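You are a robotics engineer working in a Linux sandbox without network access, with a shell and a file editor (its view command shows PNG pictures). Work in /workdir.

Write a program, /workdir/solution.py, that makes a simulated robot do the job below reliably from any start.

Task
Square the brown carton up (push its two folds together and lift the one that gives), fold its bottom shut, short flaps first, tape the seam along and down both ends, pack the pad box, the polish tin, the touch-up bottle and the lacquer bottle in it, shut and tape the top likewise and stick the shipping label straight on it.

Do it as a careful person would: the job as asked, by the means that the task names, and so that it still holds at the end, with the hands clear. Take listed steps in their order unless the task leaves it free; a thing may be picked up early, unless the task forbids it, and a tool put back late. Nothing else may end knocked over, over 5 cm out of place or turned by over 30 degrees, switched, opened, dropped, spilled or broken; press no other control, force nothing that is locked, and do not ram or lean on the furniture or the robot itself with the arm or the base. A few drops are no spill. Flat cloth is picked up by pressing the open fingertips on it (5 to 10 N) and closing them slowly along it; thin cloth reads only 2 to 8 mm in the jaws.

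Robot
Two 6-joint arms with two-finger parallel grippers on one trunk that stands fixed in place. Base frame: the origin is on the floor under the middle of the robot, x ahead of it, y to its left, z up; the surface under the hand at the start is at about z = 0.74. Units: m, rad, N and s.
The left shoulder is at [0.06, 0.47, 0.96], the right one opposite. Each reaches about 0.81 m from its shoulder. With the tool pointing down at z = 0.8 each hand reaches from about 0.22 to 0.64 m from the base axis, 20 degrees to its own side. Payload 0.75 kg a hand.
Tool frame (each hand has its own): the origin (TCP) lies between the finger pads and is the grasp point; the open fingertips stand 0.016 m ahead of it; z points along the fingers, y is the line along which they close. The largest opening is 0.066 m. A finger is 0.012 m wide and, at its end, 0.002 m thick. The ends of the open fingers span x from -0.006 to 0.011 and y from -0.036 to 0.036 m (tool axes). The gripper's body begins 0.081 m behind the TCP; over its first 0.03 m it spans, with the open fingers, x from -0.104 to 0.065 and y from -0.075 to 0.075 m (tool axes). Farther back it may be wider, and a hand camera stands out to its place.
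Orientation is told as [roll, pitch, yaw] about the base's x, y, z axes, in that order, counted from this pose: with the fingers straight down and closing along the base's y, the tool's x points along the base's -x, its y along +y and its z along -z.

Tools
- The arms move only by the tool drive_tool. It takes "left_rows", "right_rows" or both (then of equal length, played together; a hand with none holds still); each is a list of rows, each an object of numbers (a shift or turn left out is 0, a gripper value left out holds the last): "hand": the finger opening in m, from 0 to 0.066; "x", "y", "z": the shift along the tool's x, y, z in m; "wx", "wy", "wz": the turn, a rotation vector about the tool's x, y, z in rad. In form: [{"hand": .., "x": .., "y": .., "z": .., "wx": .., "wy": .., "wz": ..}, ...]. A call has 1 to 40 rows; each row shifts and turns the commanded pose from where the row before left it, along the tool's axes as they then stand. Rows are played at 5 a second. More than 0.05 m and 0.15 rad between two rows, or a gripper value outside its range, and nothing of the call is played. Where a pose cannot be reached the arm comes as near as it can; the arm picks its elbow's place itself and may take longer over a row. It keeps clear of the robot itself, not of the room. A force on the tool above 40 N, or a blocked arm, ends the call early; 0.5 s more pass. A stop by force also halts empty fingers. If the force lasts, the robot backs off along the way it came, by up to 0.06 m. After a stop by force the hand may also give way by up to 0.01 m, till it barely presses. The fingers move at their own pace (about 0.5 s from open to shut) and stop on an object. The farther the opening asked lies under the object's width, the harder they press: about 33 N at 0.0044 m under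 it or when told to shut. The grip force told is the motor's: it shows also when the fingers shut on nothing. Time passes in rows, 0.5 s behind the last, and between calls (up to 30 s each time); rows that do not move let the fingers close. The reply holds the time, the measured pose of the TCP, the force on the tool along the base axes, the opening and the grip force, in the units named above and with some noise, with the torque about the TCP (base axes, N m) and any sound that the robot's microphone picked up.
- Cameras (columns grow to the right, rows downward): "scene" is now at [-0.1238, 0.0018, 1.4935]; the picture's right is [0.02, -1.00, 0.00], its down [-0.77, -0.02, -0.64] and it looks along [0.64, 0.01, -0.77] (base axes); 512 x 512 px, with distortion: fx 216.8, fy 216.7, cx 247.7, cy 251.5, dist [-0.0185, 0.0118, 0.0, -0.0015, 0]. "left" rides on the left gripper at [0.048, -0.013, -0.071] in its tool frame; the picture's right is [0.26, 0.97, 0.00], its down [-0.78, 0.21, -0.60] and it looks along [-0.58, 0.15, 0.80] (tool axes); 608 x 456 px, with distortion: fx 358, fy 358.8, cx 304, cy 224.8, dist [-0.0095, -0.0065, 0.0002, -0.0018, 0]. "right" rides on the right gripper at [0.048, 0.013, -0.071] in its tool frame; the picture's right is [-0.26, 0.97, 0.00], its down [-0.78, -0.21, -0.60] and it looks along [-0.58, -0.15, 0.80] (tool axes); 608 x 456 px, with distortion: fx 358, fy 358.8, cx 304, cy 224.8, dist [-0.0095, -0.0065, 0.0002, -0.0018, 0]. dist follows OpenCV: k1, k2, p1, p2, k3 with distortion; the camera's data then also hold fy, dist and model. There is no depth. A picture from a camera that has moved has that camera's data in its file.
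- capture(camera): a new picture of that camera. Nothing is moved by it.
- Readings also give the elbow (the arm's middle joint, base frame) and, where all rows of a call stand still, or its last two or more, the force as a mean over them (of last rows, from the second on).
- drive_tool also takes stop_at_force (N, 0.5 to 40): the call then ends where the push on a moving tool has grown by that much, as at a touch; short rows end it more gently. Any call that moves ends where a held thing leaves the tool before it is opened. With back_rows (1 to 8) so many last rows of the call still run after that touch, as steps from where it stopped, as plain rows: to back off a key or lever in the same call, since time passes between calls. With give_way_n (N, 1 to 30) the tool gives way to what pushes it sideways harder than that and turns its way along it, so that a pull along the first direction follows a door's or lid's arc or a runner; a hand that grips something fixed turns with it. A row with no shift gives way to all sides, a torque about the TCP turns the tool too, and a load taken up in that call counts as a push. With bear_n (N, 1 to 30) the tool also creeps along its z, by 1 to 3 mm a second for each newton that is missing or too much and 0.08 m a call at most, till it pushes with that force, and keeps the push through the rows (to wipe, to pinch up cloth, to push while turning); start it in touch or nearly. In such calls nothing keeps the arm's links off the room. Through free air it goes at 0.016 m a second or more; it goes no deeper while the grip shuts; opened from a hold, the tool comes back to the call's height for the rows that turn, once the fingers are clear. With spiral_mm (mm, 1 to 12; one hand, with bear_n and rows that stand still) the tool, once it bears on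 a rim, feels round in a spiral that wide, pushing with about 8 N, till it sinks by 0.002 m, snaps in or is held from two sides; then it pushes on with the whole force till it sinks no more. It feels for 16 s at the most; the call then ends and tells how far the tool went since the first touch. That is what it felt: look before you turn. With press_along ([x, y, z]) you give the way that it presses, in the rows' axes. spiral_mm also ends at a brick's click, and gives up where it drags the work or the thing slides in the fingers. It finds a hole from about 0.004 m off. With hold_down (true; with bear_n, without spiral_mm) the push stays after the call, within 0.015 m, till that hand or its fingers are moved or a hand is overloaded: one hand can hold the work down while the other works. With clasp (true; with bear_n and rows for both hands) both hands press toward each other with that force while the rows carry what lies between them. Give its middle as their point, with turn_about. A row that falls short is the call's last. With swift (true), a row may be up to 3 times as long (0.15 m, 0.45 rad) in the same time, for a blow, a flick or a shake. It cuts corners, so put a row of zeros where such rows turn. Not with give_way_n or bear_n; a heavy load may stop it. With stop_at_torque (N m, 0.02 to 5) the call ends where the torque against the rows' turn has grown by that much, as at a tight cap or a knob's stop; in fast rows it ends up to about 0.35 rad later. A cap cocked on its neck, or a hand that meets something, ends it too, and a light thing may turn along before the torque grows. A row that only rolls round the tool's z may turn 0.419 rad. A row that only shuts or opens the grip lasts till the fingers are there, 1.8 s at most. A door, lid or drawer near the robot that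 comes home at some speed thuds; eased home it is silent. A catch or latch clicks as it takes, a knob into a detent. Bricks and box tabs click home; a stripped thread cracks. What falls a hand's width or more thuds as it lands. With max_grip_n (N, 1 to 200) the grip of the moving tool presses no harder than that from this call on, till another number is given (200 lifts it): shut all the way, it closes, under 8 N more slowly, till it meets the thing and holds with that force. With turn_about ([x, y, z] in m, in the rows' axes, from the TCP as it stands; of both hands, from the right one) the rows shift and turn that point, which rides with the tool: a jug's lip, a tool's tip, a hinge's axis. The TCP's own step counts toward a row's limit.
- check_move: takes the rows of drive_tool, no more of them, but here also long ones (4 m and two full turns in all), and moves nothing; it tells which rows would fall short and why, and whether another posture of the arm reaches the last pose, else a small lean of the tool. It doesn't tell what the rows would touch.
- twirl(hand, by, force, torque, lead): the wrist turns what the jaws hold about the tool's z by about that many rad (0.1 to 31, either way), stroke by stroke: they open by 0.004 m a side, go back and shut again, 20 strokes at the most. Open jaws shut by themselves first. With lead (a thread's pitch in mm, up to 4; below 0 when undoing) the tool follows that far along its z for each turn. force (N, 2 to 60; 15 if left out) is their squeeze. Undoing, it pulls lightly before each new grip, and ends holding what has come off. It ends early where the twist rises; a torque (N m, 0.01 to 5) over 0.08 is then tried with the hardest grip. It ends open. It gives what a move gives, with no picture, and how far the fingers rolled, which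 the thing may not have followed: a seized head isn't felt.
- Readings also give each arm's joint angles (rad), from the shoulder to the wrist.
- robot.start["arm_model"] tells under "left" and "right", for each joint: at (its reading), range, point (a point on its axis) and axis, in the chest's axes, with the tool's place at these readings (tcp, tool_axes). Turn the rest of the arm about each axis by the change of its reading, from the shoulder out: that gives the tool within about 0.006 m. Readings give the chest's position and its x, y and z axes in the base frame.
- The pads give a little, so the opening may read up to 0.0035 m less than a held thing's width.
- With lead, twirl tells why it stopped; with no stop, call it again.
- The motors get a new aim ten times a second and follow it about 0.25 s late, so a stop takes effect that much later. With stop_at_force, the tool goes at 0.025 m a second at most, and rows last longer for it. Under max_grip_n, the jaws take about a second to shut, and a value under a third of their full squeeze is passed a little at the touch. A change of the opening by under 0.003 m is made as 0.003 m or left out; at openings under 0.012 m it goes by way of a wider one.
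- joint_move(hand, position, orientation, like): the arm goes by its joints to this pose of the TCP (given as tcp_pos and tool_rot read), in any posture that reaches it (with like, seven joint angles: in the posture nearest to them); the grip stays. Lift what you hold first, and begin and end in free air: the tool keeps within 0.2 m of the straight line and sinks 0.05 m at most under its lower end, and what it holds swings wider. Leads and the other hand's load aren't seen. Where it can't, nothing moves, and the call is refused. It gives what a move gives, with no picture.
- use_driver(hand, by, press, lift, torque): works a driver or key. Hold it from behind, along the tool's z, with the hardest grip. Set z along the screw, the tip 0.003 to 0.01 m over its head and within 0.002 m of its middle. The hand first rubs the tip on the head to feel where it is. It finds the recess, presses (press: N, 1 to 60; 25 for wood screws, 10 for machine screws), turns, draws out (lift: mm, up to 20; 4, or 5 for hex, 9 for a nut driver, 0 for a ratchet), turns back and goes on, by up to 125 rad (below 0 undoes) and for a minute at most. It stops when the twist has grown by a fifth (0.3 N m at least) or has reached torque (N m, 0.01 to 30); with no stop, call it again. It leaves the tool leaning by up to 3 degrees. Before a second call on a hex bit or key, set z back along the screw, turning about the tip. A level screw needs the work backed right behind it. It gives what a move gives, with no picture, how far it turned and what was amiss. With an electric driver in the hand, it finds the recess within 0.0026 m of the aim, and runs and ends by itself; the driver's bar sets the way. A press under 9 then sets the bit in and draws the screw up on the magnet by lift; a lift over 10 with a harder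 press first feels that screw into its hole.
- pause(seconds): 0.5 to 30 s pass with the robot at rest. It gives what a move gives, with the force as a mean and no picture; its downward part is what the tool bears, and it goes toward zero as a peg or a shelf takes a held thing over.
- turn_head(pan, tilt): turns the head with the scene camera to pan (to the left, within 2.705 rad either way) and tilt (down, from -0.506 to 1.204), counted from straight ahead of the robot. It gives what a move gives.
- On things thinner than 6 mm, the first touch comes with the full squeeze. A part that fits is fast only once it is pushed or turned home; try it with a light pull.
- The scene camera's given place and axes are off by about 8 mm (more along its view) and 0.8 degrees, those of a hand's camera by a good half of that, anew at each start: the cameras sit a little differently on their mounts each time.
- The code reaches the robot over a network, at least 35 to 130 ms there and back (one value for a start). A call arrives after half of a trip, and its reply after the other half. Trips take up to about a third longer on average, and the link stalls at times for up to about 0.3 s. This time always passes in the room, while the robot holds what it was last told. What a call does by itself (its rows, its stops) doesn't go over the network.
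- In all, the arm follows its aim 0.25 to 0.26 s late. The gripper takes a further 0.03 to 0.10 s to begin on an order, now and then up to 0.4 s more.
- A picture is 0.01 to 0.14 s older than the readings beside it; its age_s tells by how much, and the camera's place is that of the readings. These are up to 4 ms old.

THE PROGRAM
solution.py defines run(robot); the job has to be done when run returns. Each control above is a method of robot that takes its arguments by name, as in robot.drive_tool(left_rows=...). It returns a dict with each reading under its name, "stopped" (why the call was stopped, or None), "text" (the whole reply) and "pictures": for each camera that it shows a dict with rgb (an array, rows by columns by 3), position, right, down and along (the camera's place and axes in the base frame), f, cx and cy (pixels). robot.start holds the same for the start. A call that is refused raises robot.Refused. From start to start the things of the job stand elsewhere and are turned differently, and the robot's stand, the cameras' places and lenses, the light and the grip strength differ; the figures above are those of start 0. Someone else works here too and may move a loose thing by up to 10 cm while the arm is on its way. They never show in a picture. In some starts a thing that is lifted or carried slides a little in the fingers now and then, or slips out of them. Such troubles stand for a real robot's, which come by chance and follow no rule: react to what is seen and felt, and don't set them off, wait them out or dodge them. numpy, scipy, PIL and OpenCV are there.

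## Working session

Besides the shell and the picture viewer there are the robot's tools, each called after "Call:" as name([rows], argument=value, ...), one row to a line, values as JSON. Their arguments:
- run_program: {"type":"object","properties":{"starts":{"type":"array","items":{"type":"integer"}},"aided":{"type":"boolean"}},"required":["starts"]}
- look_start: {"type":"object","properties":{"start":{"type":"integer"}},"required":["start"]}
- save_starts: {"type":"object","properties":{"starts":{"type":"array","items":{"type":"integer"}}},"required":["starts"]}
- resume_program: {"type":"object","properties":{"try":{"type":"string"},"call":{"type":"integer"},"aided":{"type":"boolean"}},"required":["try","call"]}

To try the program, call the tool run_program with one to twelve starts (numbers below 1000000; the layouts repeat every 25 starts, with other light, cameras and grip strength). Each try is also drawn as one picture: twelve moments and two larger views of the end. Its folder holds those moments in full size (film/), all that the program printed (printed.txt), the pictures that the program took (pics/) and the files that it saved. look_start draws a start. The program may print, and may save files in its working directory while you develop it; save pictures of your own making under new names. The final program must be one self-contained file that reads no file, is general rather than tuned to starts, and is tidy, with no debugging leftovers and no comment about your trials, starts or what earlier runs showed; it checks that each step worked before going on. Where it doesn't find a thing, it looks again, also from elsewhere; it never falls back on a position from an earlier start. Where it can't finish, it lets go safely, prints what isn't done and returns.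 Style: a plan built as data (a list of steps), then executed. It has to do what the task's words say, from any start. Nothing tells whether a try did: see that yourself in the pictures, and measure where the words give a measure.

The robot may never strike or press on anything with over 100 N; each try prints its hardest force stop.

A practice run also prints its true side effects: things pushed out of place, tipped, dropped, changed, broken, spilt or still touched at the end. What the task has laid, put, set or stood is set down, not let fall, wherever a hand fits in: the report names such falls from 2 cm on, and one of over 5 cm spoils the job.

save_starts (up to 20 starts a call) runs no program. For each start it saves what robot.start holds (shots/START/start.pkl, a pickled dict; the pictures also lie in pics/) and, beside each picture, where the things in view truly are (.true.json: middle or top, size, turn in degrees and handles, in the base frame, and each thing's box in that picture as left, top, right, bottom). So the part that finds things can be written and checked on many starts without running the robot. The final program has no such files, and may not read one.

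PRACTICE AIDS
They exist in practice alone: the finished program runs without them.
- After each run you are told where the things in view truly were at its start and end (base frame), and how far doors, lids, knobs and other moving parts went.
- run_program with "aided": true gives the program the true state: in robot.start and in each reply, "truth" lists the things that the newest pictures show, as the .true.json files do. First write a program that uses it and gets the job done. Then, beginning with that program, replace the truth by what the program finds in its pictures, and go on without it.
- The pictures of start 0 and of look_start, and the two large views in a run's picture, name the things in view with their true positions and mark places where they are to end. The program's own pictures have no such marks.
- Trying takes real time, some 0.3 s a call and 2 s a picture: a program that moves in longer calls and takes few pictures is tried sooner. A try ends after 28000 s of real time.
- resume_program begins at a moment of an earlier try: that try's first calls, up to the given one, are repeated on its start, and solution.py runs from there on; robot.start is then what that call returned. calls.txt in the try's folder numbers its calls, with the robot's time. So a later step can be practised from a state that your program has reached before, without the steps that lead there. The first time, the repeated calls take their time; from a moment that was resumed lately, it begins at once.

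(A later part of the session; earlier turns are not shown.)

```bash
cd /workdir && cat src/g_goods.py
```

```text
# ---------------------------------------------------------------- the goods

SQUEEZE = 12        # the force that they are gripped with

# The places where goods wait to be packed, by their azimuth and distance from the right shoulder.
PARKING = [(-3, 0.5), (-16, 0.5), (-29, 0.5), (-42, 0.5), (-10, 0.38), (-36, 0.38)]

# A good's place in the carton: along and across the seam, the floor's height there, and how the hand may hold it.
Berth = namedtuple('Berth', 'along across floor facing styles')


def hold_on(good, facing, lean, offset=0.0, roll=0, skew=0):
    """The tool in a good's frame: its bulky side toward `facing`, its pads `offset` along from the middle."""
    R = yawed(facing + skew) @ turn_about((1, 0, 0), roll) @ leaning(vec(1, 0, 0), lean)
    height = min(good.spans[0][2][1] - 0.009, 0.054 - 0.012 * sin(lean) ** 2)
    return Frame(heading(facing) * offset + UP * height - R @ vec(TIP_MIDDLE, 0, TIP - 0.007), R)


def hold_styles(good, frame):
    """The leans and slants that a good may be taken with, the plainest first."""
    leans = 10, 20, 30, 40, 48, 54
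    if not frame.is_upright:
        leans = [way * lean for lean in range(40, 141, 10) for way in (1, -1)]
        styles = itertools.product(leans, (0,), (0, -8, 8), (0,))
    elif is_round(good):
        styles = itertools.product((*leans, 60, -40, -50), (0,), (0, -8, 8), (0,))
    else:
        styles = itertools.product((0, *leans, -40), (0, -0.015, -0.025), (0, -8, 8, -16, 16), (0, -10, 10, -20, 20))
    plainest = vec(0 if frame.is_upright else 90, 0, 0, 0)
    return sorted(styles, key=lambda style: np.abs(np.abs(style) - plainest) @ (0.5, 800, 2.5, 2))


def descent(arm, way, height, slant=0.0):
    """Ways that come down to this one, leaning away from the shoulder where the reach needs it.

    With a slant they come from behind the fingers, so that the hand's camera has the goal in view.
    """
    wanted, sideways = min(0.2, arm.most_leeway(way) - 0.005), np.cross(way.p - SHOULDER[arm.side], UP)
    ways, lean, back = [way], 0, UP - slant * way.R[:, 2] * (1, 1, 0)
    for rise in height * np.linspace(0, 1, 6 + int(height / 0.015))[1:] ** 1.3:
        point = way.p + back * rise
        while arm.most_leeway(high := Way(point, turn_about(sideways, lean) @ way.R)) < wanted and lean < 40:
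            lean += 2
        ways.insert(0, high)
    return ways


def opening_for(good):
    return min(WIDE, np.ptp(good.spans[0][1]) + 0.026)


def ease_of(job, side, good, tool):
    """How well an arm can come down to a tool pose, by its leeway and its gap to other things; or None."""
    arm = job.body.arms[side]
    if arm.most_leeway(tool) < 0.035:
        return None
    track, least = arm.best_track(descent(arm, Way(*tool), 0.06, 1))
    if least < 0.03:
        return None
    gap = min(job.body.room(side, q, opening_for(good), [good.name])[1:-1].min() for q in track[::-4])
    q = track[-1]
    balls = arm.balls(q, opening_for(good))
    over_table = balls[:, 2] - balls[:, 3] - TABLE
    if gap < 0.002 or abs(q[4]) < STRAIGHT or over_table[[0, 4]].min() < 0.002 or over_table[8:].min() < 0.005:
        return None
    return 3 * min(least, 0.2) + 15 * min(gap, 0.03) - 0.08 * abs(q[5]) - 0.05 * abs(q[3])


def easiest(job, side, good, options):
    """Of these frames and holds for a good, the pair that an arm manages best; or None."""
    rated = [(ease, option) for option in options if (ease := ease_of(job, side, good, option[0] * option[1]))]
    return max(rated, key=lambda pair: pair[0])[1] if rated else None


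def hold_for(job, side, good, frame, style):
    option = easiest(job, side, good, [(frame, hold_on(good, facing, *style))
                                       for facing in range(0, 360, 5 if is_round(good) else 180)])
    return option and option[1]


def plan_carry(job, side, good, goals):
    """A hold that an arm can take a good with, and a frame from the first list of goals that suits it; or None."""
    frame = job.places[good.name]
    for style in hold_styles(good, frame):
        hold = hold_for(job, side, good, frame, style)
        for frames in goals if hold else ():
            option = easiest(job, side, good, [(goal, hold) for goal in frames])
            if option:
                return good, side, hold, option[0]
    return None


def parking_goals(job, good, rest):
    """The free places beside the right arm. The pad box, or a fallen good's foot, is to point away from it."""
    taken = [job.places[other.name].p for other in GOODS if other is not good or job.places[good.name].is_upright]
    if rest is BASE:
        turns = range(0, 360, 15) if is_round(good) else (0, -20, 20, 180, 160, 200)
    else:
        turns = range(140, 221, 20)
    spots = [level(*(SHOULDER['right'] + heading(azimuth) * distance)[:2], TABLE, azimuth)
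             for azimuth, distance in PARKING]
    return [[spot * level(0, 0, 0, angle) * rest for angle in turns]
            for spot in spots if all(norm(point - spot.p) > 0.085 for point in taken)]


def relay_goals(job, good, rest):
    """Places on the flat carton from where the right arm can take a good on."""
    def suits(frame):
        leans = (30,) if rest is BASE else (50, -50)
        return (is_round(good) and rest is BASE) or any(hold_for(job, 'right', good, frame, (lean,)) for lean in leans)

    if job.opened > 2 or job.is_on_carton(job.places[good.name].p):
        return []
    spots = [job.carton * level(x, y, FLAT_HEIGHT, 0) for x, y in ((0.02, -0.12), (0.07, -0.15), (-0.03, -0.1))]
    return [list(filter(suits, (spot * level(0, 0, 0, angle) * rest for angle in range(0, 360, 15)))) for spot in spots]


def shoves(job, good):
    """Where, which way and how far to push a good: over, if it stands on its long side; else toward a shoulder."""
    frame = job.places[good.name]
    foot = job.footing(good, frame.at(*good.spot)).p
    if abs(frame.R[2, 1]) > 0.9:
        for way in (1, -1):
            yield foot + UP * 0.034, way * frame.R[:, 2], 0.035
    for length, side, swerve in itertools.product((0.07, 0.045), SIDES[::-1], (0, -25, 25, -50, 50)):
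        yield foot + UP * 0.011, heading(azimuth_of(SHOULDER[side] - foot) + swerve), length


def plan_shove(job, good):
    """An arm, and the ways on which its shut fingers can push a good; or None."""
    body = job.body
    others, shut = body.blocks((good.name, 'backdrop'))[1:], hand_balls(0)
    for (middle, push, length), side, lean in itertools.product(shoves(job, good), SIDES, range(10, 55, 4)):
        way = fingertips_at(middle, leaning(heading(azimuth_of(middle - SHOULDER[side])), lean), opening=0.0)
        while gaps_to_blocks(np.c_[Frame(way.p, way.R).place(shut[:, :3]), shut[:, 3]],
                             body.things[good.name]).min() < 0.005:
            way = way._replace(p=way.p - push * 0.004)
        ways = [way._replace(p=way.p + push * gone) for gone in np.linspace(0, length, 12)]
        if (gaps_to_blocks(np.r_[middle + push * length, 0.03][None], others).min() > 0
                and body.arms[side].best_track(ways)[1] > 0.03
                and all(ease_of(job, side, good, Frame(end.p, end.R)) for end in (ways[0], ways[-1]))):
            return good, side, ways
    return None


def pick_good(job, good, side, hold):
    body, arm, (length, width, height) = job.body, job.body.arms[side], np.ptp(good.spans[0], axis=1)
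    ways = descent(arm, Way(*(job.places[good.name] * hold)), 0.06, 1)
    body.travel({side: [ways[0]._replace(opening=WIDE)] + ways[1:]})
    ways = descent(arm, Way(*(confirm(job, good, side) * hold)), 0.06, 1)
    body.follow({side: [way._replace(opening=opening_for(good)) for way in ways[:4]]})
    body.settle(side)
    body.follow({side: ways[4:]})
    body.grip(side, 0.0, max_grip_n=SQUEEZE)
    body.wait(0.5)
    job.sure.discard(good.name)
    require(-0.007 < body.opening(side) - width < 0.012, f'the fingers missed the {good.name}')
    del body.things[good.name]
    job.held[side] = good, hold
    arm.load, arm.opening = Load(np.array([[*hold.local(UP * height / 2), norm((length, height)) / 2]])), width
    body.follow({side: descent(arm, ways[-1], 0.05)[-2::-1]})


def set_good(job, side, frame, height, slant=1):
    """Sets down what a hand holds, from that height, and goes back up."""
    body, arm, (good, hold) = job.body, job.body.arms[side], job.held[side]
    ways = descent(arm, raised(Way(*(frame * hold)), 0.002), height)
    body.travel({side: ways}, step=0.025)
    middle = len(ways) // 3
    body.follow({side: ways[1:middle]})
    body.settle(side)
    require(body.opening(side) > 0.012, f'the {good.name} has slipped out')
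    body.follow({side: ways[middle:]})
    arm.load = EMPTY
    body.grip(side, min(WIDE, body.opening(side) + 0.014), max_grip_n=200)
    del job.held[side]
    job.note(good, frame)
    body.follow({side: descent(arm, ways[-1], height, slant)[-2::-1]})


def make_room_for(job, side):
    if abs(job.body.arms[OTHER[side]].way.p[1]) < 0.35:
        job.body.rest(OTHER[side])


def carry(job, good, side, hold, goal):
    make_room_for(job, side)
    pick_good(job, good, side, hold)
    set_good(job, side, goal, 0.06)
    job.body.grip(side, WIDE)
    confirm(job, good, side)


def shove(job, good, side, ways):
    body, arm = job.body, job.body.arms[side]
    down = descent(arm, ways[0], 0.06, 1)
    make_room_for(job, side)
    body.travel({side: [down[0]._replace(opening=WIDE)] + down[1:] + ways})
    confirm(job, good, side)
    body.grip(side, 0.0)
    job.sure.discard(good.name)
    body.follow({side: down[1:] + ways[1:] + descent(arm, ways[-3], 0.06)[::-1]})
    body.grip(side, WIDE)
    job.note(good, job.places[good.name].moved(ways[-2].p - ways[0].p))
    find(job, good)


def move_toward_parking(job, goods):
    """Moves one of these goods on.

    What the right arm cannot reach, the left one hands on by way of the flat carton. A fallen good that cannot be
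    stood up as it lies is first laid handier, and what neither hand can take is shoved nearer.
    """
    standing = [(good, BASE) for good in goods]
    lying = [(good, good.fallen[0]) for good in goods if not job.places[good.name].is_upright]
    carries = (plan_carry(job, side, good, goals(job, good, rest)) for wishes in (standing, lying)
               for side, goals in (('right', parking_goals), ('left', relay_goals)) for good, rest in wishes)
    for action, plans in ((carry, carries), (shove, (plan_shove(job, good) for good in goods))):
        if plan := next(filter(None, plans), None):
            action(job, *plan)
            return
    raise Failure(f'the {goods[0].name} is out of reach')


def is_parked(job, good):
    frame = job.places[good.name]
    return good.name in job.sure and frame.is_upright and frame.p[1] < SHOULDER['right'][1] + 0.01


def set_goods_aside(job):
    """Clears the middle of the table."""
    for good in GOODS:
        if good.name not in job.sure:
            find(job, good)
    for _ in range(3 * len(GOODS)):
        if waiting := [good for good in GOODS if not is_parked(job, good)]:
            waiting.sort(key=lambda good: norm(job.places[good.name].p - SHOULDER['right']))
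            move_toward_parking(job, waiting)


def are_goods_aside(job):
    return all(is_parked(job, good) for good in GOODS)


def pack(job, good, berth):
    """Stands a good on the carton's floor, clear of where the flaps will swing."""
    def best_hold():
        holds = (hold_for(job, 'right', good, job.places[good.name], style) for style in berth.styles)
        return next(filter(None, holds), None)

    def distance(other):
        return norm(job.places[other.name].p - job.places[good.name].p)

    body = job.body
    find(job, good)
    for _ in range(3):
        if not best_hold():
            crowd = [other for other in GOODS if other.name in body.things and distance(other) < 0.1]
            move_toward_parking(job, sorted(crowd, key=distance))
    hold = best_hold()
    require(hold, f'the {good.name} is out of reach')
    look(job)
    body.rest('left')
    box, yaw = job.carton, berth.facing - azimuth_of(-hold.R[:, 0])
    goal = box * level(berth.along, berth.across, TABLE + berth.floor - box.p[2], yaw)
    pick_good(job, good, 'right', hold)
    body.travel({'right': descent(body.arms['right'], Way(*(goal * hold)), 0.197)}, step=0.025)
    confirm_carton(job)
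    set_good(job, 'right', goal, 0.195, slant=0)
    del body.things[good.name]


def is_packed(job, good):
    """Looks where the good was set down; failing that, on the table and then all over the carton's floor."""
    def is_inside(frame):
        return (np.abs(floor.local(frame.p)[:2]) < (LENGTH / 2, WIDTH / 2)).all()

    floor, last = job.carton * level(0, 0, TABLE + 0.006 - job.carton.p[2], 0), job.places[good.name]
    if is_inside(last) and measure(good, [job.eyes.peer('right', last.at(*good.spot), -UP, 0.3)], last, 0.02):
        return True
    found = locate(job, good)
    if found and not is_inside(found):
        return False
    job.body.things.pop(good.name, None)
    for slant in (0, 0.25, -0.25):
        views = [job.eyes.peer('right', floor.p, floor.R[:, 1] * slant - UP, 0.3)]
        if any(measure_good(good, views, floor * level(along, 0, 0, 0), 0.055) for along in (-0.06, 0, 0.06)):
            return True
    return False
```

```bash
cd /workdir && cat src/c_things.py
```

```text
# ---------------------------------------------------------------- what the things look like

LENGTH, WIDTH, HEIGHT, FLAP, CARD = 0.2, 0.14, 0.101, 0.07, 0.003
LABEL_LENGTH, LABEL_WIDTH, LABEL_HEIGHT = 0.09, 0.076, 0.815


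def carton_shape(opened, upper=(0, 0, 0, 0), lower=0):
    """The carton about the middle of its upper rim, with x along its long walls.

    Its corners stand at the angle `opened`. The upper flaps, from the one at +x round to the one at -y, are folded in
    by the angles `upper`, and all lower flaps by `lower`.
    """
    long_wall, end_wall = vec(LENGTH, 0, 0), heading(opened) * WIDTH
    corners = [(x * long_wall + y * end_wall) / 2 for x, y in ((1, -1), (1, 1), (-1, 1), (-1, -1), (1, -1))]
    shape = []
    for first, second, angle, drop in zip(corners, corners[1:], upper, (CARD, 0, CARD, 0)):
        along, width = unit(second - first), norm(second - first)
        wall = Frame(first, np.c_[along, np.cross(UP, along), UP])
        shape += placed(wall, [cuboid('card', (-0.001, width + 0.001), (-CARD, 0), (drop - HEIGHT, -drop))])
        for z, tilt, reach in ((-drop, -angle, 0.0715), (drop - HEIGHT, lower, -0.0715)):
            hinge = wall * Frame(UP * z, turn_about((1, 0, 0), tilt))
            shape += placed(hinge, [cuboid('card', (0.0025, width - 0.0025), (-CARD, 0), (0, reach))])
    return shape


def lying_shape(opened):
    """The carton on its side, about the middle of the wall that it lies on; y points to the left fold."""
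    middle = vec(0, -WIDTH / 2 * cos(opened), CARD + WIDTH / 2 * sin(opened))
    axes = np.array([[0, 0, -1], [-1, 0, 0], [0, 1, 0]])
    return placed(Frame(middle - vec(HEIGHT / 2, 0, 0), axes), carton_shape(opened))


def bottle_shape(colour):
    return [drum(colour, ((0, 0.0135), (0.002, 0.0148), (0.0105, 0.0148))),
            drum('dark', ((0.0105, 0.0148), (0.0315, 0.0148))),
            drum(colour, ((0.0315, 0.0148), (0.05, 0.0148), (0.057, 0.0112))),
            drum('dark', ((0.057, 0.0108), (0.073, 0.0108)))]


def gun_shape():
    """About the roller, with x away from the handle, y toward the roll and z up as the gun lies."""
    handle = [(x, 0.0316 + y, z) for x in (-0.2945, -0.165) for wide, high in ((0.011, 0.0118), (0.0073, 0.0155))
              for y in (-wide, wide) for z in (-high, high)]
    return [Part('red', np.array(handle)), drum('amber', ((-0.024, 0.0546), (0.024, 0.0546)), *ROLL[:2]),
            drum('red', ((0.0235, 0.0378),), *ROLL[:2])]


def label_shape():
    """About its middle, with x along its length, from the end that stands over the feeder's edge."""
    return [cuboid('paper', (-LABEL_LENGTH / 2, LABEL_LENGTH / 2), (-LABEL_WIDTH / 2, LABEL_WIDTH / 2), (0,))]


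# A thing shows as a patch of `colour` and `size` at `spot`. Its frame lies at the height `z`, turned by one of `turns`,
# and it takes up `spans`. A good's frame lies in the middle of its underside, and `fallen` tells how it may lie over.
Thing = namedtuple('Thing', 'name shape colour spot size z turns spans fallen', defaults=((),))


def upright(name, shape, colour, length, width, height):
    turns, fallen = (0,), [Frame(vec(-height / 2, 0, length / 2), turn_about((0, 1, 0), 90))]
    if length > width:
        turns = range(0, 180, 10)
        fallen.append(Frame(vec(0, height / 2, width / 2), turn_about((1, 0, 0), 90)))
    return Thing(name, shape, colour, UP * 0.6 * height, (length + width) / 2, TABLE, turns,
                 [((-length / 2, length / 2), (-width / 2, width / 2), (0, height))], fallen)


def is_round(thing):
    return len(thing.turns) == 1


ROLL = vec(-0.1047, 0.0597, 0.024)
SLITS = [cuboid('dark', (way * 0.056, way * 0.114), (-0.0427, -0.0373), (0.0113,)) for way in (-1, 1)]
PEEL_BAR = [cuboid('paper', (-0.021, -0.014), (-0.05, 0.05), (0,))]
FLAT = Thing('carton', lying_shape(2) + SLITS, 'card', vec(0, -0.07, 0.01), 0.25, TABLE, range(-60, 61, 5), None)
GUN = Thing('tape gun', gun_shape(), 'red', ROLL, 0.07, TABLE + 0.029, range(-60, 61, 5),
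            [((-0.185, 0.013), (-0.013, 0.114), (-0.029, 0.029)), ((-0.296, -0.16), (0.02, 0.043), (-0.029, 0.016))])
LABEL = Thing('label', label_shape() + PEEL_BAR, 'paper', ZERO, 0.08, LABEL_HEIGHT, range(-70, 71, 7),
              [((-0.02, 0.101), (-0.06, 0.06), (TABLE - LABEL_HEIGHT, 0)), ((-0.045, 0), (-0.038, 0.038), (-0.003, 0))])
PAD_BOX = upright('pad box', [cuboid('yellow', (-0.035, 0.035), (-0.021, 0.021), (0, 0.028))], 'yellow',
                  0.07, 0.042, 0.028)
TIN = upright('polish tin', [drum('teal', ((0, 0.0258), (0.0255, 0.0258)))], 'teal', 0.052, 0.052, 0.026)
TOUCH_UP = upright('touch-up bottle', bottle_shape('red'), 'red', 0.03, 0.03, 0.074)
LACQUER = upright('lacquer bottle', bottle_shape('white'), 'white', 0.03, 0.03, 0.074)
GOODS = (PAD_BOX, TIN, TOUCH_UP, LACQUER)
ALL_ROUND = range(0, 360, 12)
FLAT_HEIGHT = 0.012


# ---------------------------------------------------------------- finding things

class Job:
    """The robot, and what it knows of the things on the table."""

    def __init__(self, robot):
        self.body = Body(robot)
        self.eyes = Eyes(self.body)
        self.attempt = 0                # how often the step in hand has been tried before
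        self.places = {}                # name: the frame in which a loose thing was last seen or set down
        self.sure = set()               # the names of those that are taken to be there still
        self.held = {}                  # side: the thing in that hand, and the tool in the thing's frame
        self.gun_home = None            # where the tape gun is to go back to
        self.pinch = None               # the pitch and skew with which the label is held
        self.table_errors = dict.fromkeys(SIDES, 0.0)       # how much too high each hand finds the table beside it
        self.carton = None              # the carton's frame
        self.shape = None               # its shape as last seen
        self.stands = False
        self.opened = 2                 # the angle of its corners
        self.flaps = vec(0, 0, 0, 0)    # how far its upper flaps are folded in
        self.lower = 0                  # and its lower ones

    def note(self, thing, frame):
        self.places[thing.name] = frame
        self.sure.add(thing.name)
        self.body.things[thing.name] = [block(frame, *span) for span in thing.spans]

    def note_backdrop(self, x):
        """Nothing is known of what stands beyond the things of the job, so the arms keep out of there."""
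        foot = Frame(vec(x, 0, TABLE), turn_about((0, 1, 0), 22))
        self.body.things['backdrop'] = [block(foot, (0, 0.3), (-1, 1), (0, 0.3))]

    def is_on_carton(self, point):
        """Whether a good at this place stands on the carton while that is still flat."""
        ball = vec(*point[:2], TABLE, 0.001)
        return self.opened == 2 and gaps_to_blocks(ball[None], self.body.things['carton']).min() < 0

    def footing(self, thing, point):
        """A level frame at this place, at the height that the thing has there."""
        return level(*point[:2], thing.z + FLAT_HEIGHT * (thing in GOODS and self.is_on_carton(point)), 0)


def hunt(job, thing, views):
    """The places where the views may show a thing, the likeliest first.

    Round things are tried all over the table, the others round the patches of their colour, and so are fallen goods.
    """
    def is_free(point, margin):
        return (0.2 < point[0] < 0.8 and -0.95 < point[1] < 0.8
                and not (taken and gaps_to_blocks(np.r_[point, margin][None], taken).min() < 0))

    def patches(colour, size, height, count):
        each_view = ([p for p in blobs(view, colour, size, thing.z + height) if is_free(p, 0)] for view in views)
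        return [p for some in each_view for p in some[:count]]

    def tried(rest, seeds, radius, turns):
        shape, step = placed(rest, thing.shape), 0.002 + 0.03 * thing.size
        results = (seek(views, shape, job.footing(thing, seed), radius, step, turns) for seed in seeds)
        return [(score, frame * rest) for score, frame in results]

    passable = {thing.name, 'backdrop', 'unknown'}
    if job.opened == 2 and thing.name in job.places:
        passable.add('carton')
    taken = [b for name, blocks in job.body.things.items() if name not in passable for b in blocks]
    if is_round(thing):
        seeds = itertools.product(np.arange(0.23, 0.8, 0.06), np.arange(-0.93, 0.76, 0.06))
        options = tried(BASE, seeds, 0.032, thing.turns)
    else:
        seeds = patches(thing.colour, thing.size, thing.spot[2], 4)
        options = tried(Frame(-thing.spot * (1, 1, 0), np.eye(3)), seeds, 0.012 + 0.3 * thing.size, thing.turns)
    for rest in thing.fallen if thing.name in job.places else ():
        colours = dict.fromkeys(part.colour for part in thing.shape)
        seeds = [p for colour in colours for p in patches(colour, 0.7 * thing.size, rest.p[2], 3 * len(colours))]
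        options += tried(rest, seeds, 0.036, ALL_ROUND)
    found = []
    for score, frame in sorted(options, key=lambda option: -option[0]):
        spot = frame.at(*thing.spot)
        if score > 0.2 and is_free(spot, 0.008) and all(norm(spot - f.at(*thing.spot)) > 0.028 for f in found):
            found.append(frame)
    return found


def sighting(thing, views, guess, radius, turns):
    """How well the views bear a thing out at a guess or within `radius` of it, and its place there."""
    def fitted(near):
        result = fit(views, lambda v: (placed(near.moved(v[:3], v[3]), shape), frames_of(views)),
                     np.zeros(4), (0.006, 0.006, 0.002, 8 if has_yaw else 0.01), (0.006, 0.003, 0.002))
        x, y, _, angle = result.values
        return result.support * (result.seen > 25), near.moved((x, y, 0), angle) * centring

    centring, has_yaw = Frame(-thing.spot, np.eye(3)), not (is_round(thing) and guess.is_upright)
    shape, centre = placed(centring, thing.shape), guess * centring.inverse
    _, best = seek(views, shape, centre, radius, max(radius / 12, 0.002), turns if has_yaw else (0,))
    return max(fitted(centre), fitted(best), key=lambda option: option[0])


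def surest(*sightings):
    support, frame = max(sightings, key=lambda option: option[0])
    return frame if support > 0.45 else None


def measure(thing, views, guess, radius, turns=(0,)):
    """A thing's place near a guess, if the views bear it out; else None."""
    return surest(sighting(thing, views, guess, radius, turns))


def measure_good(good, views, footing, radius):
    """A good's place near this footing, whether it stands or has fallen over; or None."""
    standing = sighting(good, views, footing, radius, good.turns)
    rests = good.fallen if standing[0] < 0.8 else ()
    return surest(standing, *(sighting(good, views, footing * rest, radius, ALL_ROUND) for rest in rests))


def views_of(job, spot, distance):
    """Two pictures of a place, from either side, by the hand that is nearer to it."""
    side = 'left' if spot[1] > 0 else 'right'
    outward = unit((spot - SHOULDER[side]) * (1, 1, 0))
    if abs(job.body.arms[OTHER[side]].way.p[1] - spot[1]) < 0.3:
        job.body.rest(OTHER[side])
    return [job.eyes.peer(side, spot, yawed(angle) @ outward * 0.7 - UP, distance) for angle in (-35, 35)]


def inspect(job, thing, guess):
    """Looks at a supposed place from near by; returns the thing's place, or None."""
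    spot = guess.at(*thing.spot)
    views = views_of(job, spot, 0.2 + thing.size)
    if thing in GOODS:
        return measure_good(thing, views, job.footing(thing, spot), 0.035)
    return measure(thing, views, guess, 0.035, range(-21, 22, 3))


def overviews(job):
    """Ever new pictures of the table, from the head and from both hands."""
    eyes = job.eyes
    for x, y in ((0.53, 0.14), (0.45, 0.6), (0.4, 0.3)):
        job.body.rest(*SIDES)
        views = [eyes.snap('scene')]
        eyes.go({side: eyes.near_stance(side, vec(x, -y * sign, TABLE), vec(x - 0.05, 0.3 * sign, -1), 0.45)
                 for side, sign in INWARD.items()})
        yield views + [eyes.snap(side) for side in SIDES]


def guesses(job, thing):
    if last := job.places.get(thing.name):
        yield last
        yield from hunt(job, thing, views_of(job, last.at(*thing.spot), 0.38))[:2]
    for views in overviews(job):
        yield from hunt(job, thing, views)[:3]


def locate(job, thing):
    """Makes sure of where a thing is: first where it was last, then wherever something like it shows; else None."""
    job.sure.discard(thing.name)
    for guess in guesses(job, thing):
        if frame := inspect(job, thing, guess):
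            job.note(thing, frame)
            return frame
    return None


def find(job, thing):
    frame = locate(job, thing)
    require(frame, f'the {thing.name} is not to be seen')
    return frame


def is_near(frame, goal, distance, angle):
    return norm((frame.p - goal.p)[:2]) < distance and math.degrees(norm(turn_between(frame.R, goal.R))) < angle


def confirm(job, thing, side):
    """A last look from the hand that is about to take a thing, or has just left it."""
    job.sure.discard(thing.name)
    last = job.places[thing.name]
    frame = measure(thing, [job.eyes.snap(side)], last, 0.04, range(-18, 19, 6))
    require(frame and is_near(frame, last, 0.012, 10), f'the {thing.name} is not where it was')
    job.note(thing, frame)
    return frame


def forget_held(job, side):
    """Takes a hand to be empty; what it held may lie anywhere under it."""
    thing, hold = job.held.pop(side)
    job.body.arms[side].load = EMPTY
    if thing in GOODS:
        job.places[thing.name] = job.footing(thing, (job.body.tool(side) * hold.inverse).p)
    if thing is not LABEL:
        job.note(thing, job.places[thing.name])
    job.sure.discard(thing.name)


def watch(job, target):
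    """Pictures of the carton from the head and from both hands."""
    eyes = job.eyes
    eyes.go({side: eyes.near_stance(side, target, vec(0.35, 0.7 * INWARD[side], -1), 0.36) for side in SIDES})
    return [eyes.snap(camera) for camera in ('scene', *SIDES)]


def look_at_carton(job, shape_for, guesses, spread):
    """Measures the carton's place and the numbers that `shape_for` takes, which it returns.

    It goes by the first of the guesses at them, and tries the others and a wider search only where that fails.
    """
    def attempt(values, radius, turns):
        _, near = seek(views, shape_for(*values), frame, radius, max(radius / 12, 0.004), turns)
        result = fit(views, lambda v: (placed(near * level(*v[:2], 0, v[2]), shape_for(*v[3:])), frames_of(views)),
                     (0, 0, 0, *values), (0.01, 0.01, 6, *spread), (0.025, 0.015, 0.008, 0.004, 0.003))
        return result, near * level(*result.values[:2], 0, result.values[2])

    frame, guess = job.carton, guesses[0]
    for _ in range(3):
        views = watch(job, frame.place(corners_of(shape_for(*guess)).mean(0)))
        fits = [attempt(guess, 0.02, range(-12, 13, 4))]
        if fits[0][0].support < 0.77:
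            fits += [attempt(other, 0.13, range(-48, 49, 6)) for other in guesses]
        best, found = max(fits, key=lambda option: (option[0].support - 0.45) * option[0].seen)
        moved, frame, guess = norm(found.p - frame.p), found, best.values[3:]
        if best.support > 0.55 and moved < 0.04:
            job.carton, job.shape = frame, shape_for(*guess)
            return guess
    raise Failure('the carton is not as it should be')


def confirm_carton(job, *sides):
    """Makes sure, by the head's camera and those of these hands, that the carton has stayed where it was."""
    views = [job.eyes.snap(camera) for camera in ('scene', *sides) if camera not in job.held]
    result = fit(views, lambda v: (placed(job.carton * level(*v[:2], 0, v[2]), job.shape), frames_of(views)),
                 ZERO, (0.01, 0.01, 5), (0.015, 0.008, 0.004))
    require(result.support > 0.35 and norm(result.values * (1, 1, 0.002)) < 0.012, 'the carton has been moved')


def approach_carton(job, pose, *runs, sides=SIDES):
    """Brings the hands to where these runs of keys begin."""
    job.body.approach(sides, pose, *runs)
    confirm_carton(job, *sides)


# A place for the carton. It gives way to the right, by up to `give`, till the ball `elbow_room` in its frame is free.
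Site = namedtuple('Site', 'frame elbow_room give')


def place_at(job, site):
    others = job.body.things.get(GUN.name, []) + job.body.things[LABEL.name]
    for shift in np.arange(0, site.give, 0.005):
        frame = Frame(site.frame.p - (0, shift, 0), site.frame.R)
        if gaps_to_blocks(np.r_[frame.at(*site.elbow_room[:3]), site.elbow_room[3]][None], others).min() > 0:
            break
    return frame


def find_flat(job):
    for pan, tilt in ((0, 0.9), (0.5, 0.9), (-0.5, 0.9), (0, 0.6)):
        job.body.order('turn_head', pan=pan, tilt=tilt)
        view = job.eyes.snap('scene')
        for guess in hunt(job, FLAT, [view])[:1]:
            return view, guess
    raise Failure('the carton is not to be seen')


def calibrate(job):
    """Finds the flat carton, and learns from it how far the arms' and the cameras' readings are off."""
    body, eyes = job.body, job.eyes
    body.things['unknown'] = [block(BASE, (0.1, 1), (-1, 1), (TABLE, TABLE + 0.08))]
    body.rest(*SIDES)
    view, guess = find_flat(job)
    job.note_backdrop(guess.p[0] + 0.34)
    views = [view]
    for side in SIDES:
        views += eyes.circle(side, guess.at(*FLAT.spot), 12)
        body.rest(side)
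    frame, support = eyes.calibrate(views, FLAT.shape, guess)
    require(support > 0.7, 'the pictures of the flat carton do not agree')
    job.carton, job.shape = frame, FLAT.shape
    note_lying(job)


def is_calibrated(job):
    return job.carton is not None


def survey(job):
    """Finds all other things: roughly from afar, so that the arms keep clear of them, and then from near by."""
    views = next(overviews(job))
    for thing in (GUN, LABEL, *GOODS):
        for guess in hunt(job, thing, views)[:1]:
            job.note(thing, guess)
    job.sure.clear()
    job.note_backdrop(0.8)
    for thing in (LABEL, GUN, *sorted(GOODS, key=lambda g: -job.places.get(g.name, BASE).p[1])):
        job.note_backdrop(max([job.places.get(LABEL.name, job.carton).p[0] + 0.12]
                              + [job.places[g.name].p[0] + 0.045 for g in GOODS if g.name in job.places]))
        find(job, thing)
    del job.body.things['unknown']


def has_surveyed(job):
    return 'unknown' not in job.body.things
```

```bash
cd /workdir && cat src/i_plan.py && cat dev/hook.py && cat mk.sh && cat dev/sum.sh
```

```text
# ---------------------------------------------------------------- the plan

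# A step's action is tried till its check finds the work done.
Step = namedtuple('Step', 'text action check tries', defaults=(4,))


def spreading(end, site, flare):
    return Step(f"spread the {end}'s long flaps", partial(flare_long_flaps, site=site, flare=flare),
                partial(are_long_flaps_out, flare=flare))


def shutting(end, site):
    return [Step(f"fold the {end}'s short flaps", partial(fold_short_flaps, site=site), are_short_flaps_down),
            Step(f"fold the {end}'s long flaps", partial(fold_long_flaps, site=site), are_long_flaps_down),
            Step(f'tape the {end}', partial(tape_seam, site=site), is_taped)]


def packing(good, berth):
    return Step(f'pack the {good.name}', partial(pack, good=good, berth=berth), partial(is_packed, good=good))


def clear_hands(job):
    job.body.rest(*SIDES)


def are_hands_clear(job):
    return all(job.body.tool(side).p[2] > TABLE + 0.25 for side in SIDES)


PLAN = [
    Step('find the carton and calibrate on it', calibrate, is_calibrated),
    Step('find the other things', survey, has_surveyed),
    Step('set the goods aside', set_goods_aside, are_goods_aside, tries=8),
    Step('square the carton up', square_carton, is_square, tries=9),
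    Step('stand it up', stand_carton_up, is_standing),
    spreading('bottom', BOTTOM_SITE, SLIGHT_FLARE),
    *shutting('bottom', BOTTOM_SITE),
    Step('turn it over', turn_box_over, is_turned),
    spreading('top', TOP_SITE, WIDE_FLARE),
    packing(PAD_BOX, Berth(0.038, 0, 0.0075, 0, [(20, -0.02), (17, -0.023), (23, -0.018)])),
    packing(TIN, Berth(-0.036, 0, 0.0075, 0, [(-5,), (0,)])),
    packing(TOUCH_UP, Berth(-0.004, 0.043, 0.005, 90, [(15,), (10,)])),
    packing(LACQUER, Berth(-0.004, -0.043, 0.005, -90, [(5,), (10,)])),
    *shutting('top', TOP_SITE),
    Step('stick the label on', stick_label, is_labelled),
    Step('put the tape gun back', return_gun, is_gun_back),
    Step('take the hands away', clear_hands, are_hands_clear),
]


def way_out(job, side):
    """The way that takes a hand back along its fingers, or the tape gun's roller up and off the carton's end."""
    tool = job.body.tool(side)
    back = -0.03 * tool.R[:, 2]
    if side in job.held and job.held[side][0] is GUN:
        along = job.carton.local(tool.place(job.body.arms[side].load.point))[0]
        back = job.carton.R[:, 0] * np.sign(along) * 0.025 * (abs(along) > LENGTH / 2 - 0.015)
    return Way(tool.p + back + UP * 0.02, tool.R)


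def let_go(job):
    """Takes both hands off whatever they touch, and puts down a good or the gun."""
    body = job.body
    body.anchor()
    for side in SIDES:
        if side not in job.held:
            if body.opening(side) > 0.008:
                body.grip(side, min(WIDE, body.opening(side) + 0.012), max_grip_n=200)
        elif job.held[side][0] is not LABEL:
            body.grip(side, 0.0)
            if body.opening(side) < 0.008:
                forget_held(job, side)
    touching = [side for side, arm in body.arms.items() if body.room(side, arm.q)[:-1].min() < 0.02]
    if touching:
        body.glide({side: Way(*body.tool(side)) for side in touching})
        body.glide({side: way_out(job, side) for side in touching}, step=0.008)
    for side, (thing, _) in list(job.held.items()):
        if thing is GUN:
            body.rest('right')
            put_gun_back(job)
        elif thing is not LABEL:
            set_good(job, side, job.places[thing.name], 0.06)


def give_up(job):
    if 'left' in job.held and job.held['left'][0] is LABEL:
        put_label_back(job)
    clear_hands(job)


def guarded(job, text, function):
    """The function's result; or None, with the hands made free, where it meets with trouble."""
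    try:
        return function(job)
    except Failure as trouble:
        print(f'Trying to {text}: {trouble}.')
    for _ in range(3):
        try:
            let_go(job)
            break
        except Failure as trouble:
            print(f'Letting go: {trouble}.')
    return None


def carry_out(job, step):
    for job.attempt in range(step.tries):
        guarded(job, step.text, step.action)
        verdicts = (guarded(job, step.text, step.check) for _ in range(3))
        done = next((verdict for verdict in verdicts if verdict is not None), None)
        if done or done is None:
            return done
    return False


def run(robot):
    job = Job(robot)
    for number, step in enumerate(PLAN):
        if not carry_out(job, step):
            guarded(job, 'take the hands away', give_up)
            print('Not done:', '; '.join(later.text for later in PLAN[number:]))
            return
    print('The carton is packed, taped and labelled.')
# ======== dev only
import pickle, glob, time, traceback, sys, io
np.set_printoptions(suppress=True, linewidth=200, precision=3)
LOGF = [None]; JOB = [None]; LASTFIT = [None]; WATCH = []
def log(*a):
    if LOGF[0] is None: LOGF[0] = open('log.txt', 'w')
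    print(*a, file=LOGF[0], flush=True)
def short(n): return n.replace('brown carton', 'c').replace(' ', '_')
def caller(k=2, n=2):
    f, o = sys._getframe(k), []
    while f and len(o) < n:
        if f.f_code.co_name not in ('g', 'call', 'play', 'follow', 'order', 'snap', '<listcomp>', '<genexpr>'): o.append(f.f_code.co_name)
        f = f.f_back
    return '<'.join(o)
class Proxy:
    def __init__(s, robot, n=0):
        s._r = robot; s.start = robot.start; s.Refused = robot.Refused; s.n = n; s.T = {}; s.ncap = 0; s.last = robot.start; s.seen = {}; s.note(robot.start, '')
    def note(s, r, name):
        if not r.get('truth'): return
        s.T = {short(x['name']): x for x in r['truth']}
        for k, x in s.T.items():
            if 'centre' in x and 'yaw' in x:
                o = s.seen.get(k); held = JOB[0] and any(short(t.name) in k for t, _ in JOB[0].held.values())
                if o and not held and not o[2] and (norm(vec(*o[0]['centre']) - x['centre']) > .004 or abs(o[0].get('tilt', 0) - x.get('tilt', 0)) > 8) and (k != 'c' or 'sweep' not in caller(3, 1)):
                    log('   MOVED #%d-%d' % (o[1], s.n), k, o[0]['centre'], o[0]['yaw'], '->', x['centre'], x['yaw'], 'tilt', x.get('tilt'), caller(3, 3))
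                s.seen[k] = x, s.n, held
    def __getattr__(s, name):
        if name.startswith('_'): raise AttributeError(name)
        f = getattr(s._r, name)
        def call(**k):
            r = f(**k); s.n += 1; s.note(r, name)
            if name == 'capture':
                c = k['camera']; pickle.dump(dict(cam=c, tag=caller(2, 2), n=s.n, pic=r['pictures'][c], rep={a: v for a, v in s.last.items() if a not in ('pictures', 'text', 'truth')}, truth=r.get('truth')), open('cap%03d.pkl' % s.ncap, 'wb')); s.ncap += 1
            else:
                s.last = r
                for l in r['text'].split('\n'):
                    if l and not l.startswith(('left_', 'right_', 'time:', 'chest ', 'head pan', 'left joints allow', 'right joints allow', 'stops so far', 'truth')): log('   > #%d' % s.n, l[:200], '|', caller(2, 2))
            return r
        return call
def mm(v): return '(%s)' % ' '.join('%d' % round(x * 1000) for x in v)
def carton_truth():
    t = JOB[0].body.robot.T; o = sorted('%s=%d' % (''.join(w[0] for w in n.replace('back', 'k').split('_')[1:3]), x['now']) for n, x in t.items() if 'now' in x and (abs(x['now']) > 1.5 or 'wall' in n) and 'back_wall' not in n and 'right_wall' not in n)
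    if 'c_left_wall' in t and 'c_right_wall' in t and t['c_left_wall']['now'] > 45: o.append('mid' + mm((vec(*t['c_left_wall']['centre']) + t['c_right_wall']['centre']) / 2))
    if 'c' in t: o.append('c%s y%d t%d' % (mm(t['c']['centre']), t['c']['yaw'], t['c']['tilt']))
    return ' '.join(o)
def thing_truth(name):
    x = next((x for k, x in JOB[0].body.robot.T.items() if k.endswith(short(name))), None)
    if not x: return None
    if 'gun' in name: return level(*x['centre'], x['yaw']) * level(.1415, -.0505, 0, 0), x['tilt']
    return level(*x['centre'][:2], x['foot_top_z'][0], x['yaw'] + 90 * ('label' in name)), x['tilt']
def stamp(): r = JOB[0].body.robot; return '#%d c%d' % (r.n, r.ncap)
def _wrap(name):
    f = getattr(Body, name)
    def g(self, *a, **k):
        try: return f(self, *a, **k)
        finally:
            if JOB[0] is not None and not (name == 'wait' and (a or [k.get('seconds')])[0] < 1):
                for c in WATCH: self.robot.capture(camera=c)
                log('  ', stamp(), caller(2, 1), ','.join('%.3g' % v for v in a[2][-1]) if name == 'sweep' else 'wait', carton_truth(), '| miss', *[mm(self.miss(s)) for s in SIDES], 'op', mm([self.opening(s) for s in SIDES]), roller_truth())
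    setattr(Body, name, g)
_wrap('sweep'); _wrap('wait')
_fit = fit
def fit(views, model, guess, *a, **k):
    r = _fit(views, model, guess, *a, **k); who = caller(2, 1)
    if who == 'fitted' and (LASTFIT[0] is None or r.support * (r.seen > 25) >= LASTFIT[0].support): LASTFIT[0] = r
    if who != 'fitted' and JOB[0]: log('   fit', stamp(), who, 'sup %.2f seen %d' % (r.support, r.seen), r.values[:9])
    return r
_sighting = sighting
def sighting(thing, views, guess, *a, **k):
    LASTFIT[0] = None; s, r = _sighting(thing, views, guess, *a, **k); t = thing_truth(thing.name); f = LASTFIT[0]
    mid = UP * thing.spans[0][2][1] / 2 if thing in GOODS else ZERO; x = next((x for k, x in JOB[0].body.robot.T.items() if k.endswith(short(thing.name))), None)
    log('   meas', stamp(), caller(3, 2), thing.name, 'pose%d' % np.abs(guess.R[2, ::-1]).argmax(), 'sup %.2f seen %d' % (f.support, f.seen), '%s y%d' % (mm(r.p), r.yaw), t and ('err %s y%.1f' % (mm(r.at(*mid) - x['centre'] if thing in GOODS else r.p - t[0].p), 0 if is_round(thing) else wrap(r.yaw - t[0].yaw, 180))), t and 'tilt %d' % t[1])
    return s, r
_hunt = hunt
def hunt(job, thing, views, **k):
    r = _hunt(job, thing, views, **k); t = thing_truth(thing.name)
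    log('   hunt', stamp(), thing.name, *['%s y%d' % (mm(f.p[:2]), f.yaw) for f in r[:3]], '| true', t and '%s y%d' % (mm(t[0].p), t[0].yaw)); return r
_look = look_at_carton
def look_at_carton(job, *a):
    r = None
    try: r = _look(job, *a); return r
    finally: log('   LOOK', stamp(), mm(job.carton.p), 'y%.1f' % job.carton.yaw, None if r is None else np.round(r).astype(int), '| true', carton_truth())
_carry = carry
def carry(job, good, side, hold, goal):
    log('   carry', good.name, side, 'lean %d' % np.degrees(np.arccos(-hold.R[2, 2])), mm(job.places[good.name].p), '->', mm(goal.p)); _carry(job, good, side, hold, goal)
_let_go = let_go
def let_go(job):
    log('   LET GO', stamp(), 't=%d' % job.body.reply['time']); _let_go(job)
_print = print
class P_(pickle.Pickler):
    def persistent_id(s, o):
        if o is EMPTY: return 'EMPTY'
        if isinstance(o, Thing): return next(k for k, v in globals().items() if v is o)
        if (isinstance(o, type) or callable(o)) and getattr(o, '__name__', None) in globals() and globals()[o.__name__] is o: return o.__name__
class U_(pickle.Unpickler):
    def persistent_load(s, n): return globals()[n]
def save(job, text):
    r = job.body.robot; job.body.robot = None; rep = job.body.reply; job.body.reply = {k: v for k, v in rep.items() if k != 'pictures'}
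    with open('state_%04d_%d.pkl' % (r.n, round(rep['left_tcp_pos'][0] * 1e4) * 100000 + round(abs(rep['right_tcp_pos'][1]) * 1e4)), 'wb') as f: P_(f).dump((job, text))
    job.body.robot = r; job.body.reply = rep
def load(robot, path):
    job, text = U_(open(path, 'rb')).load(); job.body.robot = Proxy(robot, int(path.split('state_')[1][:4])); return job, text
def logged(f, kind):
    def action(job):
        try: r = f(job)
        except Failure as x:
            log('   FAIL', stamp(), str(x)[:110], '@', '>'.join(x.name for x in traceback.extract_tb(sys.exc_info()[2])[1:] if x.name not in ('g', 'require', 'call', 'order', 'play', 'follow'))); raise
        if kind and not r: log('   FAIL check', stamp())
        return r
    return action
def carry_on(job, steps):
    for step in steps:
        save(job, step.text); log('##', step.text, stamp(), 't=%d' % job.body.reply['time'])
        if not carry_out(job, step._replace(action=logged(step.action, 0), check=logged(step.check, 1), tries=min(step.tries, TRIES))):
            print('Not done:', step.text); return False
        if step.text == UNTIL: break
    save(job, 'end'); log('## end', stamp(), 't=%d' % job.body.reply['time']); return True
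def start_number():
    import os, re
    m = re.search(r'start(\d+)', os.getcwd()); return m and int(m.group(1))
def begin(robot):
    if RESUME is None: job, text = Job(Proxy(robot)), PLAN[0].text
    else:
        r = RESUME
        if isinstance(r, dict):
            st = start_number()
            if st is None:
                pic = next(iter(robot.start['pictures'].values()))
                def same(st):
                    run, call = r[st]; L = open('/workdir/runs/%03d_start%d/log.txt' % (run, st)).read(); c = int(L.split('#%d c' % call)[-1].split()[0])
                    d = pickle.load(open('/workdir/runs/%03d_start%d/cap%03d.pkl' % (run, st, c - 1), 'rb')); return norm(vec(*d['pic']['position']) - pic['position']) + abs(d['pic']['f'] - pic['f'])
                st = min(r, key=same)
            r = r[st][0], st, r[st][1]
        job, text = load(robot, glob.glob('/workdir/runs/%03d_start%d/state_%04d_*.pkl' % r)[0]); log('resumed', r)
        for k, v in dict(attempt=0, sure=set(job.places), gun_home=None, pinch=None, stands=job.carton is not None and job.carton.p[2] > .8).items():
            if not hasattr(job, k): setattr(job, k, v)
        for a in job.body.arms.values():
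            if not hasattr(a, 'rows'): a.rows = 999
    JOB[0] = job; return job, text
def run(robot):
    job, text = begin(robot); texts = [s.text for s in PLAN]
    if carry_on(job, PLAN[texts.index(FROM or text):]): print('done')
RESUME = None; FROM = None; UNTIL = None; TRIES = 9
def stepwise(n_rows, cams=()):
    """split sweeps of the named callers into short pieces, with logs"""
    play = Body.play
    def g(self, tracks, **k):
        L = max(map(len, tracks.values()))
        if not any(w in caller(2, 3) for w in SPLIT): return play(self, tracks, **k)
        for i in range(0, L, n_rows):
            play(self, {s: t[i:i + n_rows] for s, t in tracks.items()}, **k)
            for c in cams: self.robot.capture(camera=c)
            log('     .', stamp(), i, EXTRA[0]())
    Body.play = g
SPLIT = []; EXTRA = [lambda: carton_truth() + ' | ' + ' '.join(mm(JOB[0].body.miss(s)) for s in SIDES)]
def true_box():
    t = JOB[0].body.robot.seen; T = JOB[0].body.robot.T; job = JOB[0]
    if job.carton and 'c_left_wall' in T and 'c_right_wall' in T:
        a, b = vec(*T['c_left_wall']['centre']), vec(*T['c_right_wall']['centre']); yaw = job.carton.yaw + wrap(azimuth_of(a - b) - job.carton.yaw, 180)
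        job.true_box = level(*((a + b) / 2)[:2], job.carton.p[2], yaw)
    return getattr(job, 'true_box', None)
def roller_truth():
    job = JOB[0]; t = job.body.robot.T.get('red_tape_gun'); box = true_box()
    if not t or not box or 'left' not in job.held or job.held['left'][0] is not GUN or 'handles' not in t: return ''
    mine = job.body.tool('left') * job.held['left'][1].inverse
    def res(v):
        g = nudged(mine, v); return np.r_[(g.at(-.1415, .0505, 0) - t['centre']) / .0005, (g.at(-.2345, .0335, 0) - t['handles'][0]) / .0005, (np.degrees(np.arccos(g.R[2, 2])) - t['tilt']) / .5, v[:3] / .05]
    g = nudged(mine, least_squares(res, np.zeros(6)).x); L = box.inverse * g
    return 'ROLLER %s pitch %d roll %d yaw %d | mine %s' % (mm(L.p - UP * CARD), np.degrees(np.arctan2(-L.R[2, 0], -L.R[0, 0])), np.degrees(np.arcsin(L.R[2, 2])), np.degrees(np.arcsin(L.R[0, 2])), mm(job.carton.local(mine.p) - UP * CARD))
#!/bin/sh
cd /workdir
if [ "$1" = final ]; then cat src/*.py > solution.py; else cat src/*.py dev/hook.py dev/exp.py > solution.py; fi
python -m py_compile solution.py && echo built
#!/bin/sh
# failures and moves of a run, by start
for d in /workdir/runs/$1_start*; do echo "== ${d##*/}: $(tail -1 $d/printed.txt | cut -c1-150) $(grep '^##' $d/log.txt | tail -1)"; awk '/^##/{s=$0} /FAIL|MOVED/{if(s){print s;s=""}; print}' $d/log.txt | cut -c1-${2:-200}; done
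```

```bash
cd /workdir && ls runs/086_start26/ | head -30 && tail -60 runs/086_start26/solution.py
```

```text
calls.txt
cap000.pkl
cap001.pkl
cap002.pkl
cap003.pkl
cap004.pkl
cap005.pkl
cap006.pkl
cap007.pkl
cap008.pkl
cap009.pkl
cap010.pkl
cap011.pkl
cap012.pkl
cap013.pkl
cap014.pkl
cap015.pkl
cap016.pkl
cap017.pkl
cap018.pkl
cap019.pkl
cap020.pkl
cap021.pkl
cap022.pkl
cap023.pkl
cap024.pkl
cap025.pkl
cap026.pkl
cap027.pkl
cap028.pkl
RESUME = None; FROM = None; UNTIL = None; TRIES = 9
def stepwise(n_rows, cams=()):
    """split sweeps of the named callers into short pieces, with logs"""
    play = Body.play
    def g(self, tracks, **k):
        L = max(map(len, tracks.values()))
        if not any(w in caller(2, 3) for w in SPLIT): return play(self, tracks, **k)
        for i in range(0, L, n_rows):
            play(self, {s: t[i:i + n_rows] for s, t in tracks.items()}, **k)
            for c in cams: self.robot.capture(camera=c)
            log('     .', stamp(), i, EXTRA[0]())
    Body.play = g
SPLIT = []; EXTRA = [lambda: carton_truth() + ' | ' + ' '.join(mm(JOB[0].body.miss(s)) for s in SIDES)]
def true_box():
    t = JOB[0].body.robot.seen; T = JOB[0].body.robot.T; job = JOB[0]
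    if job.carton and 'c_left_wall' in T and 'c_right_wall' in T:
        a, b = vec(*T['c_left_wall']['centre']), vec(*T['c_right_wall']['centre']); yaw = job.carton.yaw + wrap(azimuth_of(a - b) - job.carton.yaw, 180)
        job.true_box = level(*((a + b) / 2)[:2], job.carton.p[2], yaw)
    return getattr(job, 'true_box', None)
def roller_truth():
    job = JOB[0]; t = job.body.robot.T.get('red_tape_gun'); box = true_box()
    if not t or not box or 'left' not in job.held or job.held['left'][0] is not GUN or 'handles' not in t: return ''
    mine = job.body.tool('left') * job.held['left'][1].inverse
    def res(v):
        g = nudged(mine, v); return np.r_[(g.at(-.1415, .0505, 0) - t['centre']) / .0005, (g.at(-.2345, .0335, 0) - t['handles'][0]) / .0005, (np.degrees(np.arccos(g.R[2, 2])) - t['tilt']) / .5, v[:3] / .05]
    g = nudged(mine, least_squares(res, np.zeros(6)).x); L = box.inverse * g
    return 'ROLLER %s pitch %d roll %d yaw %d | mine %s' % (mm(L.p - UP * CARD), np.degrees(np.arctan2(-L.R[2, 0], -L.R[0, 0])), np.degrees(np.arcsin(L.R[2, 2])), np.degrees(np.arcsin(L.R[0, 2])), mm(job.carton.local(mine.p) - UP * CARD))
LAGS = []
_order = Body.order
def order(self, *a, **k):
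    _order(self, *a, **k); reply = self.reply
    for s, a in self.arms.items():
        if a.rows < math.inf:
            aim = joints_near(s, a.aim, a.as_read(a.q))
            if aim is not None: LAGS.append(dict(n=self.robot.n, side=s, who=caller(2, 2), aim=aim, read=a.read_joints(reply), q=a.as_read(a.q), slack=a.slack.copy(), trim=a.trim.copy(), force=a.force, mass=a.load.mass, w=weight_torques(posture(s, a.q))))
Body.order = order
_save = save
def save(job, text): _save(job, text); pickle.dump(LAGS, open('lags.pkl', 'wb'))
TRIES = 5
UNTIL = 'set the goods aside'
def knock(job):
    body = job.body; good = min(BOTTLES, key=lambda g: norm(job.places[g.name].p - SHOULDER['right']))
    top = job.places[good.name].p + UP * 0.062; rnd = np.random.default_rng(int(abs(top[1]) * 1e5))
    for _ in range(200):
        push = heading(rnd.uniform(0, 360)); R = leaning(heading(azimuth_of(top - SHOULDER['right'])), 20)
        ways = [fingertips_at(top + push * s, R, opening=0.0) for s in np.linspace(-0.04, 0.02, 7)]
        if best_start('right', ways)[1] > 0.05 and all(ease_of(job, 'right', good, Frame(w.p, w.R)) for w in ways[::6]) and all(gaps_to_blocks(np.r_[(top + push * s)[:2], TABLE + .02, .025][None], body.blocks([good.name])[1:]).min() > 0 for s in (.04, .08)): break
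    down = descent('right', ways[0], 0.06); log('   KNOCK', good.name, azimuth_of(push))
    body.travel({'right': down + ways}); body.follow({'right': down[1:] + ways[1:] + descent('right', ways[-1], 0.06)[::-1]}); body.grip('right', WIDE); body.wait(2)
    job.sure.discard(good.name)
_hs = hold_styles
def hold_styles(good, frame):
    return [s for s in _hs(good, frame) if good is not PAD_BOX or (s[0] <= 30 and abs(s[2]) < 10)]
def aside(job):
    if job.attempt == 0: knock(job)
    set_goods_aside(job)
PLAN[2] = PLAN[2]._replace(action=aside)
_shove = shove
def shove(job, good, side, ways):
    log('   SHOVE', good.name, side, mm(ways[0].p), mm(ways[-1].p), 'lean %d' % np.degrees(np.arccos(-ways[0].R[2, 2]))); _shove(job, good, side, ways)
```

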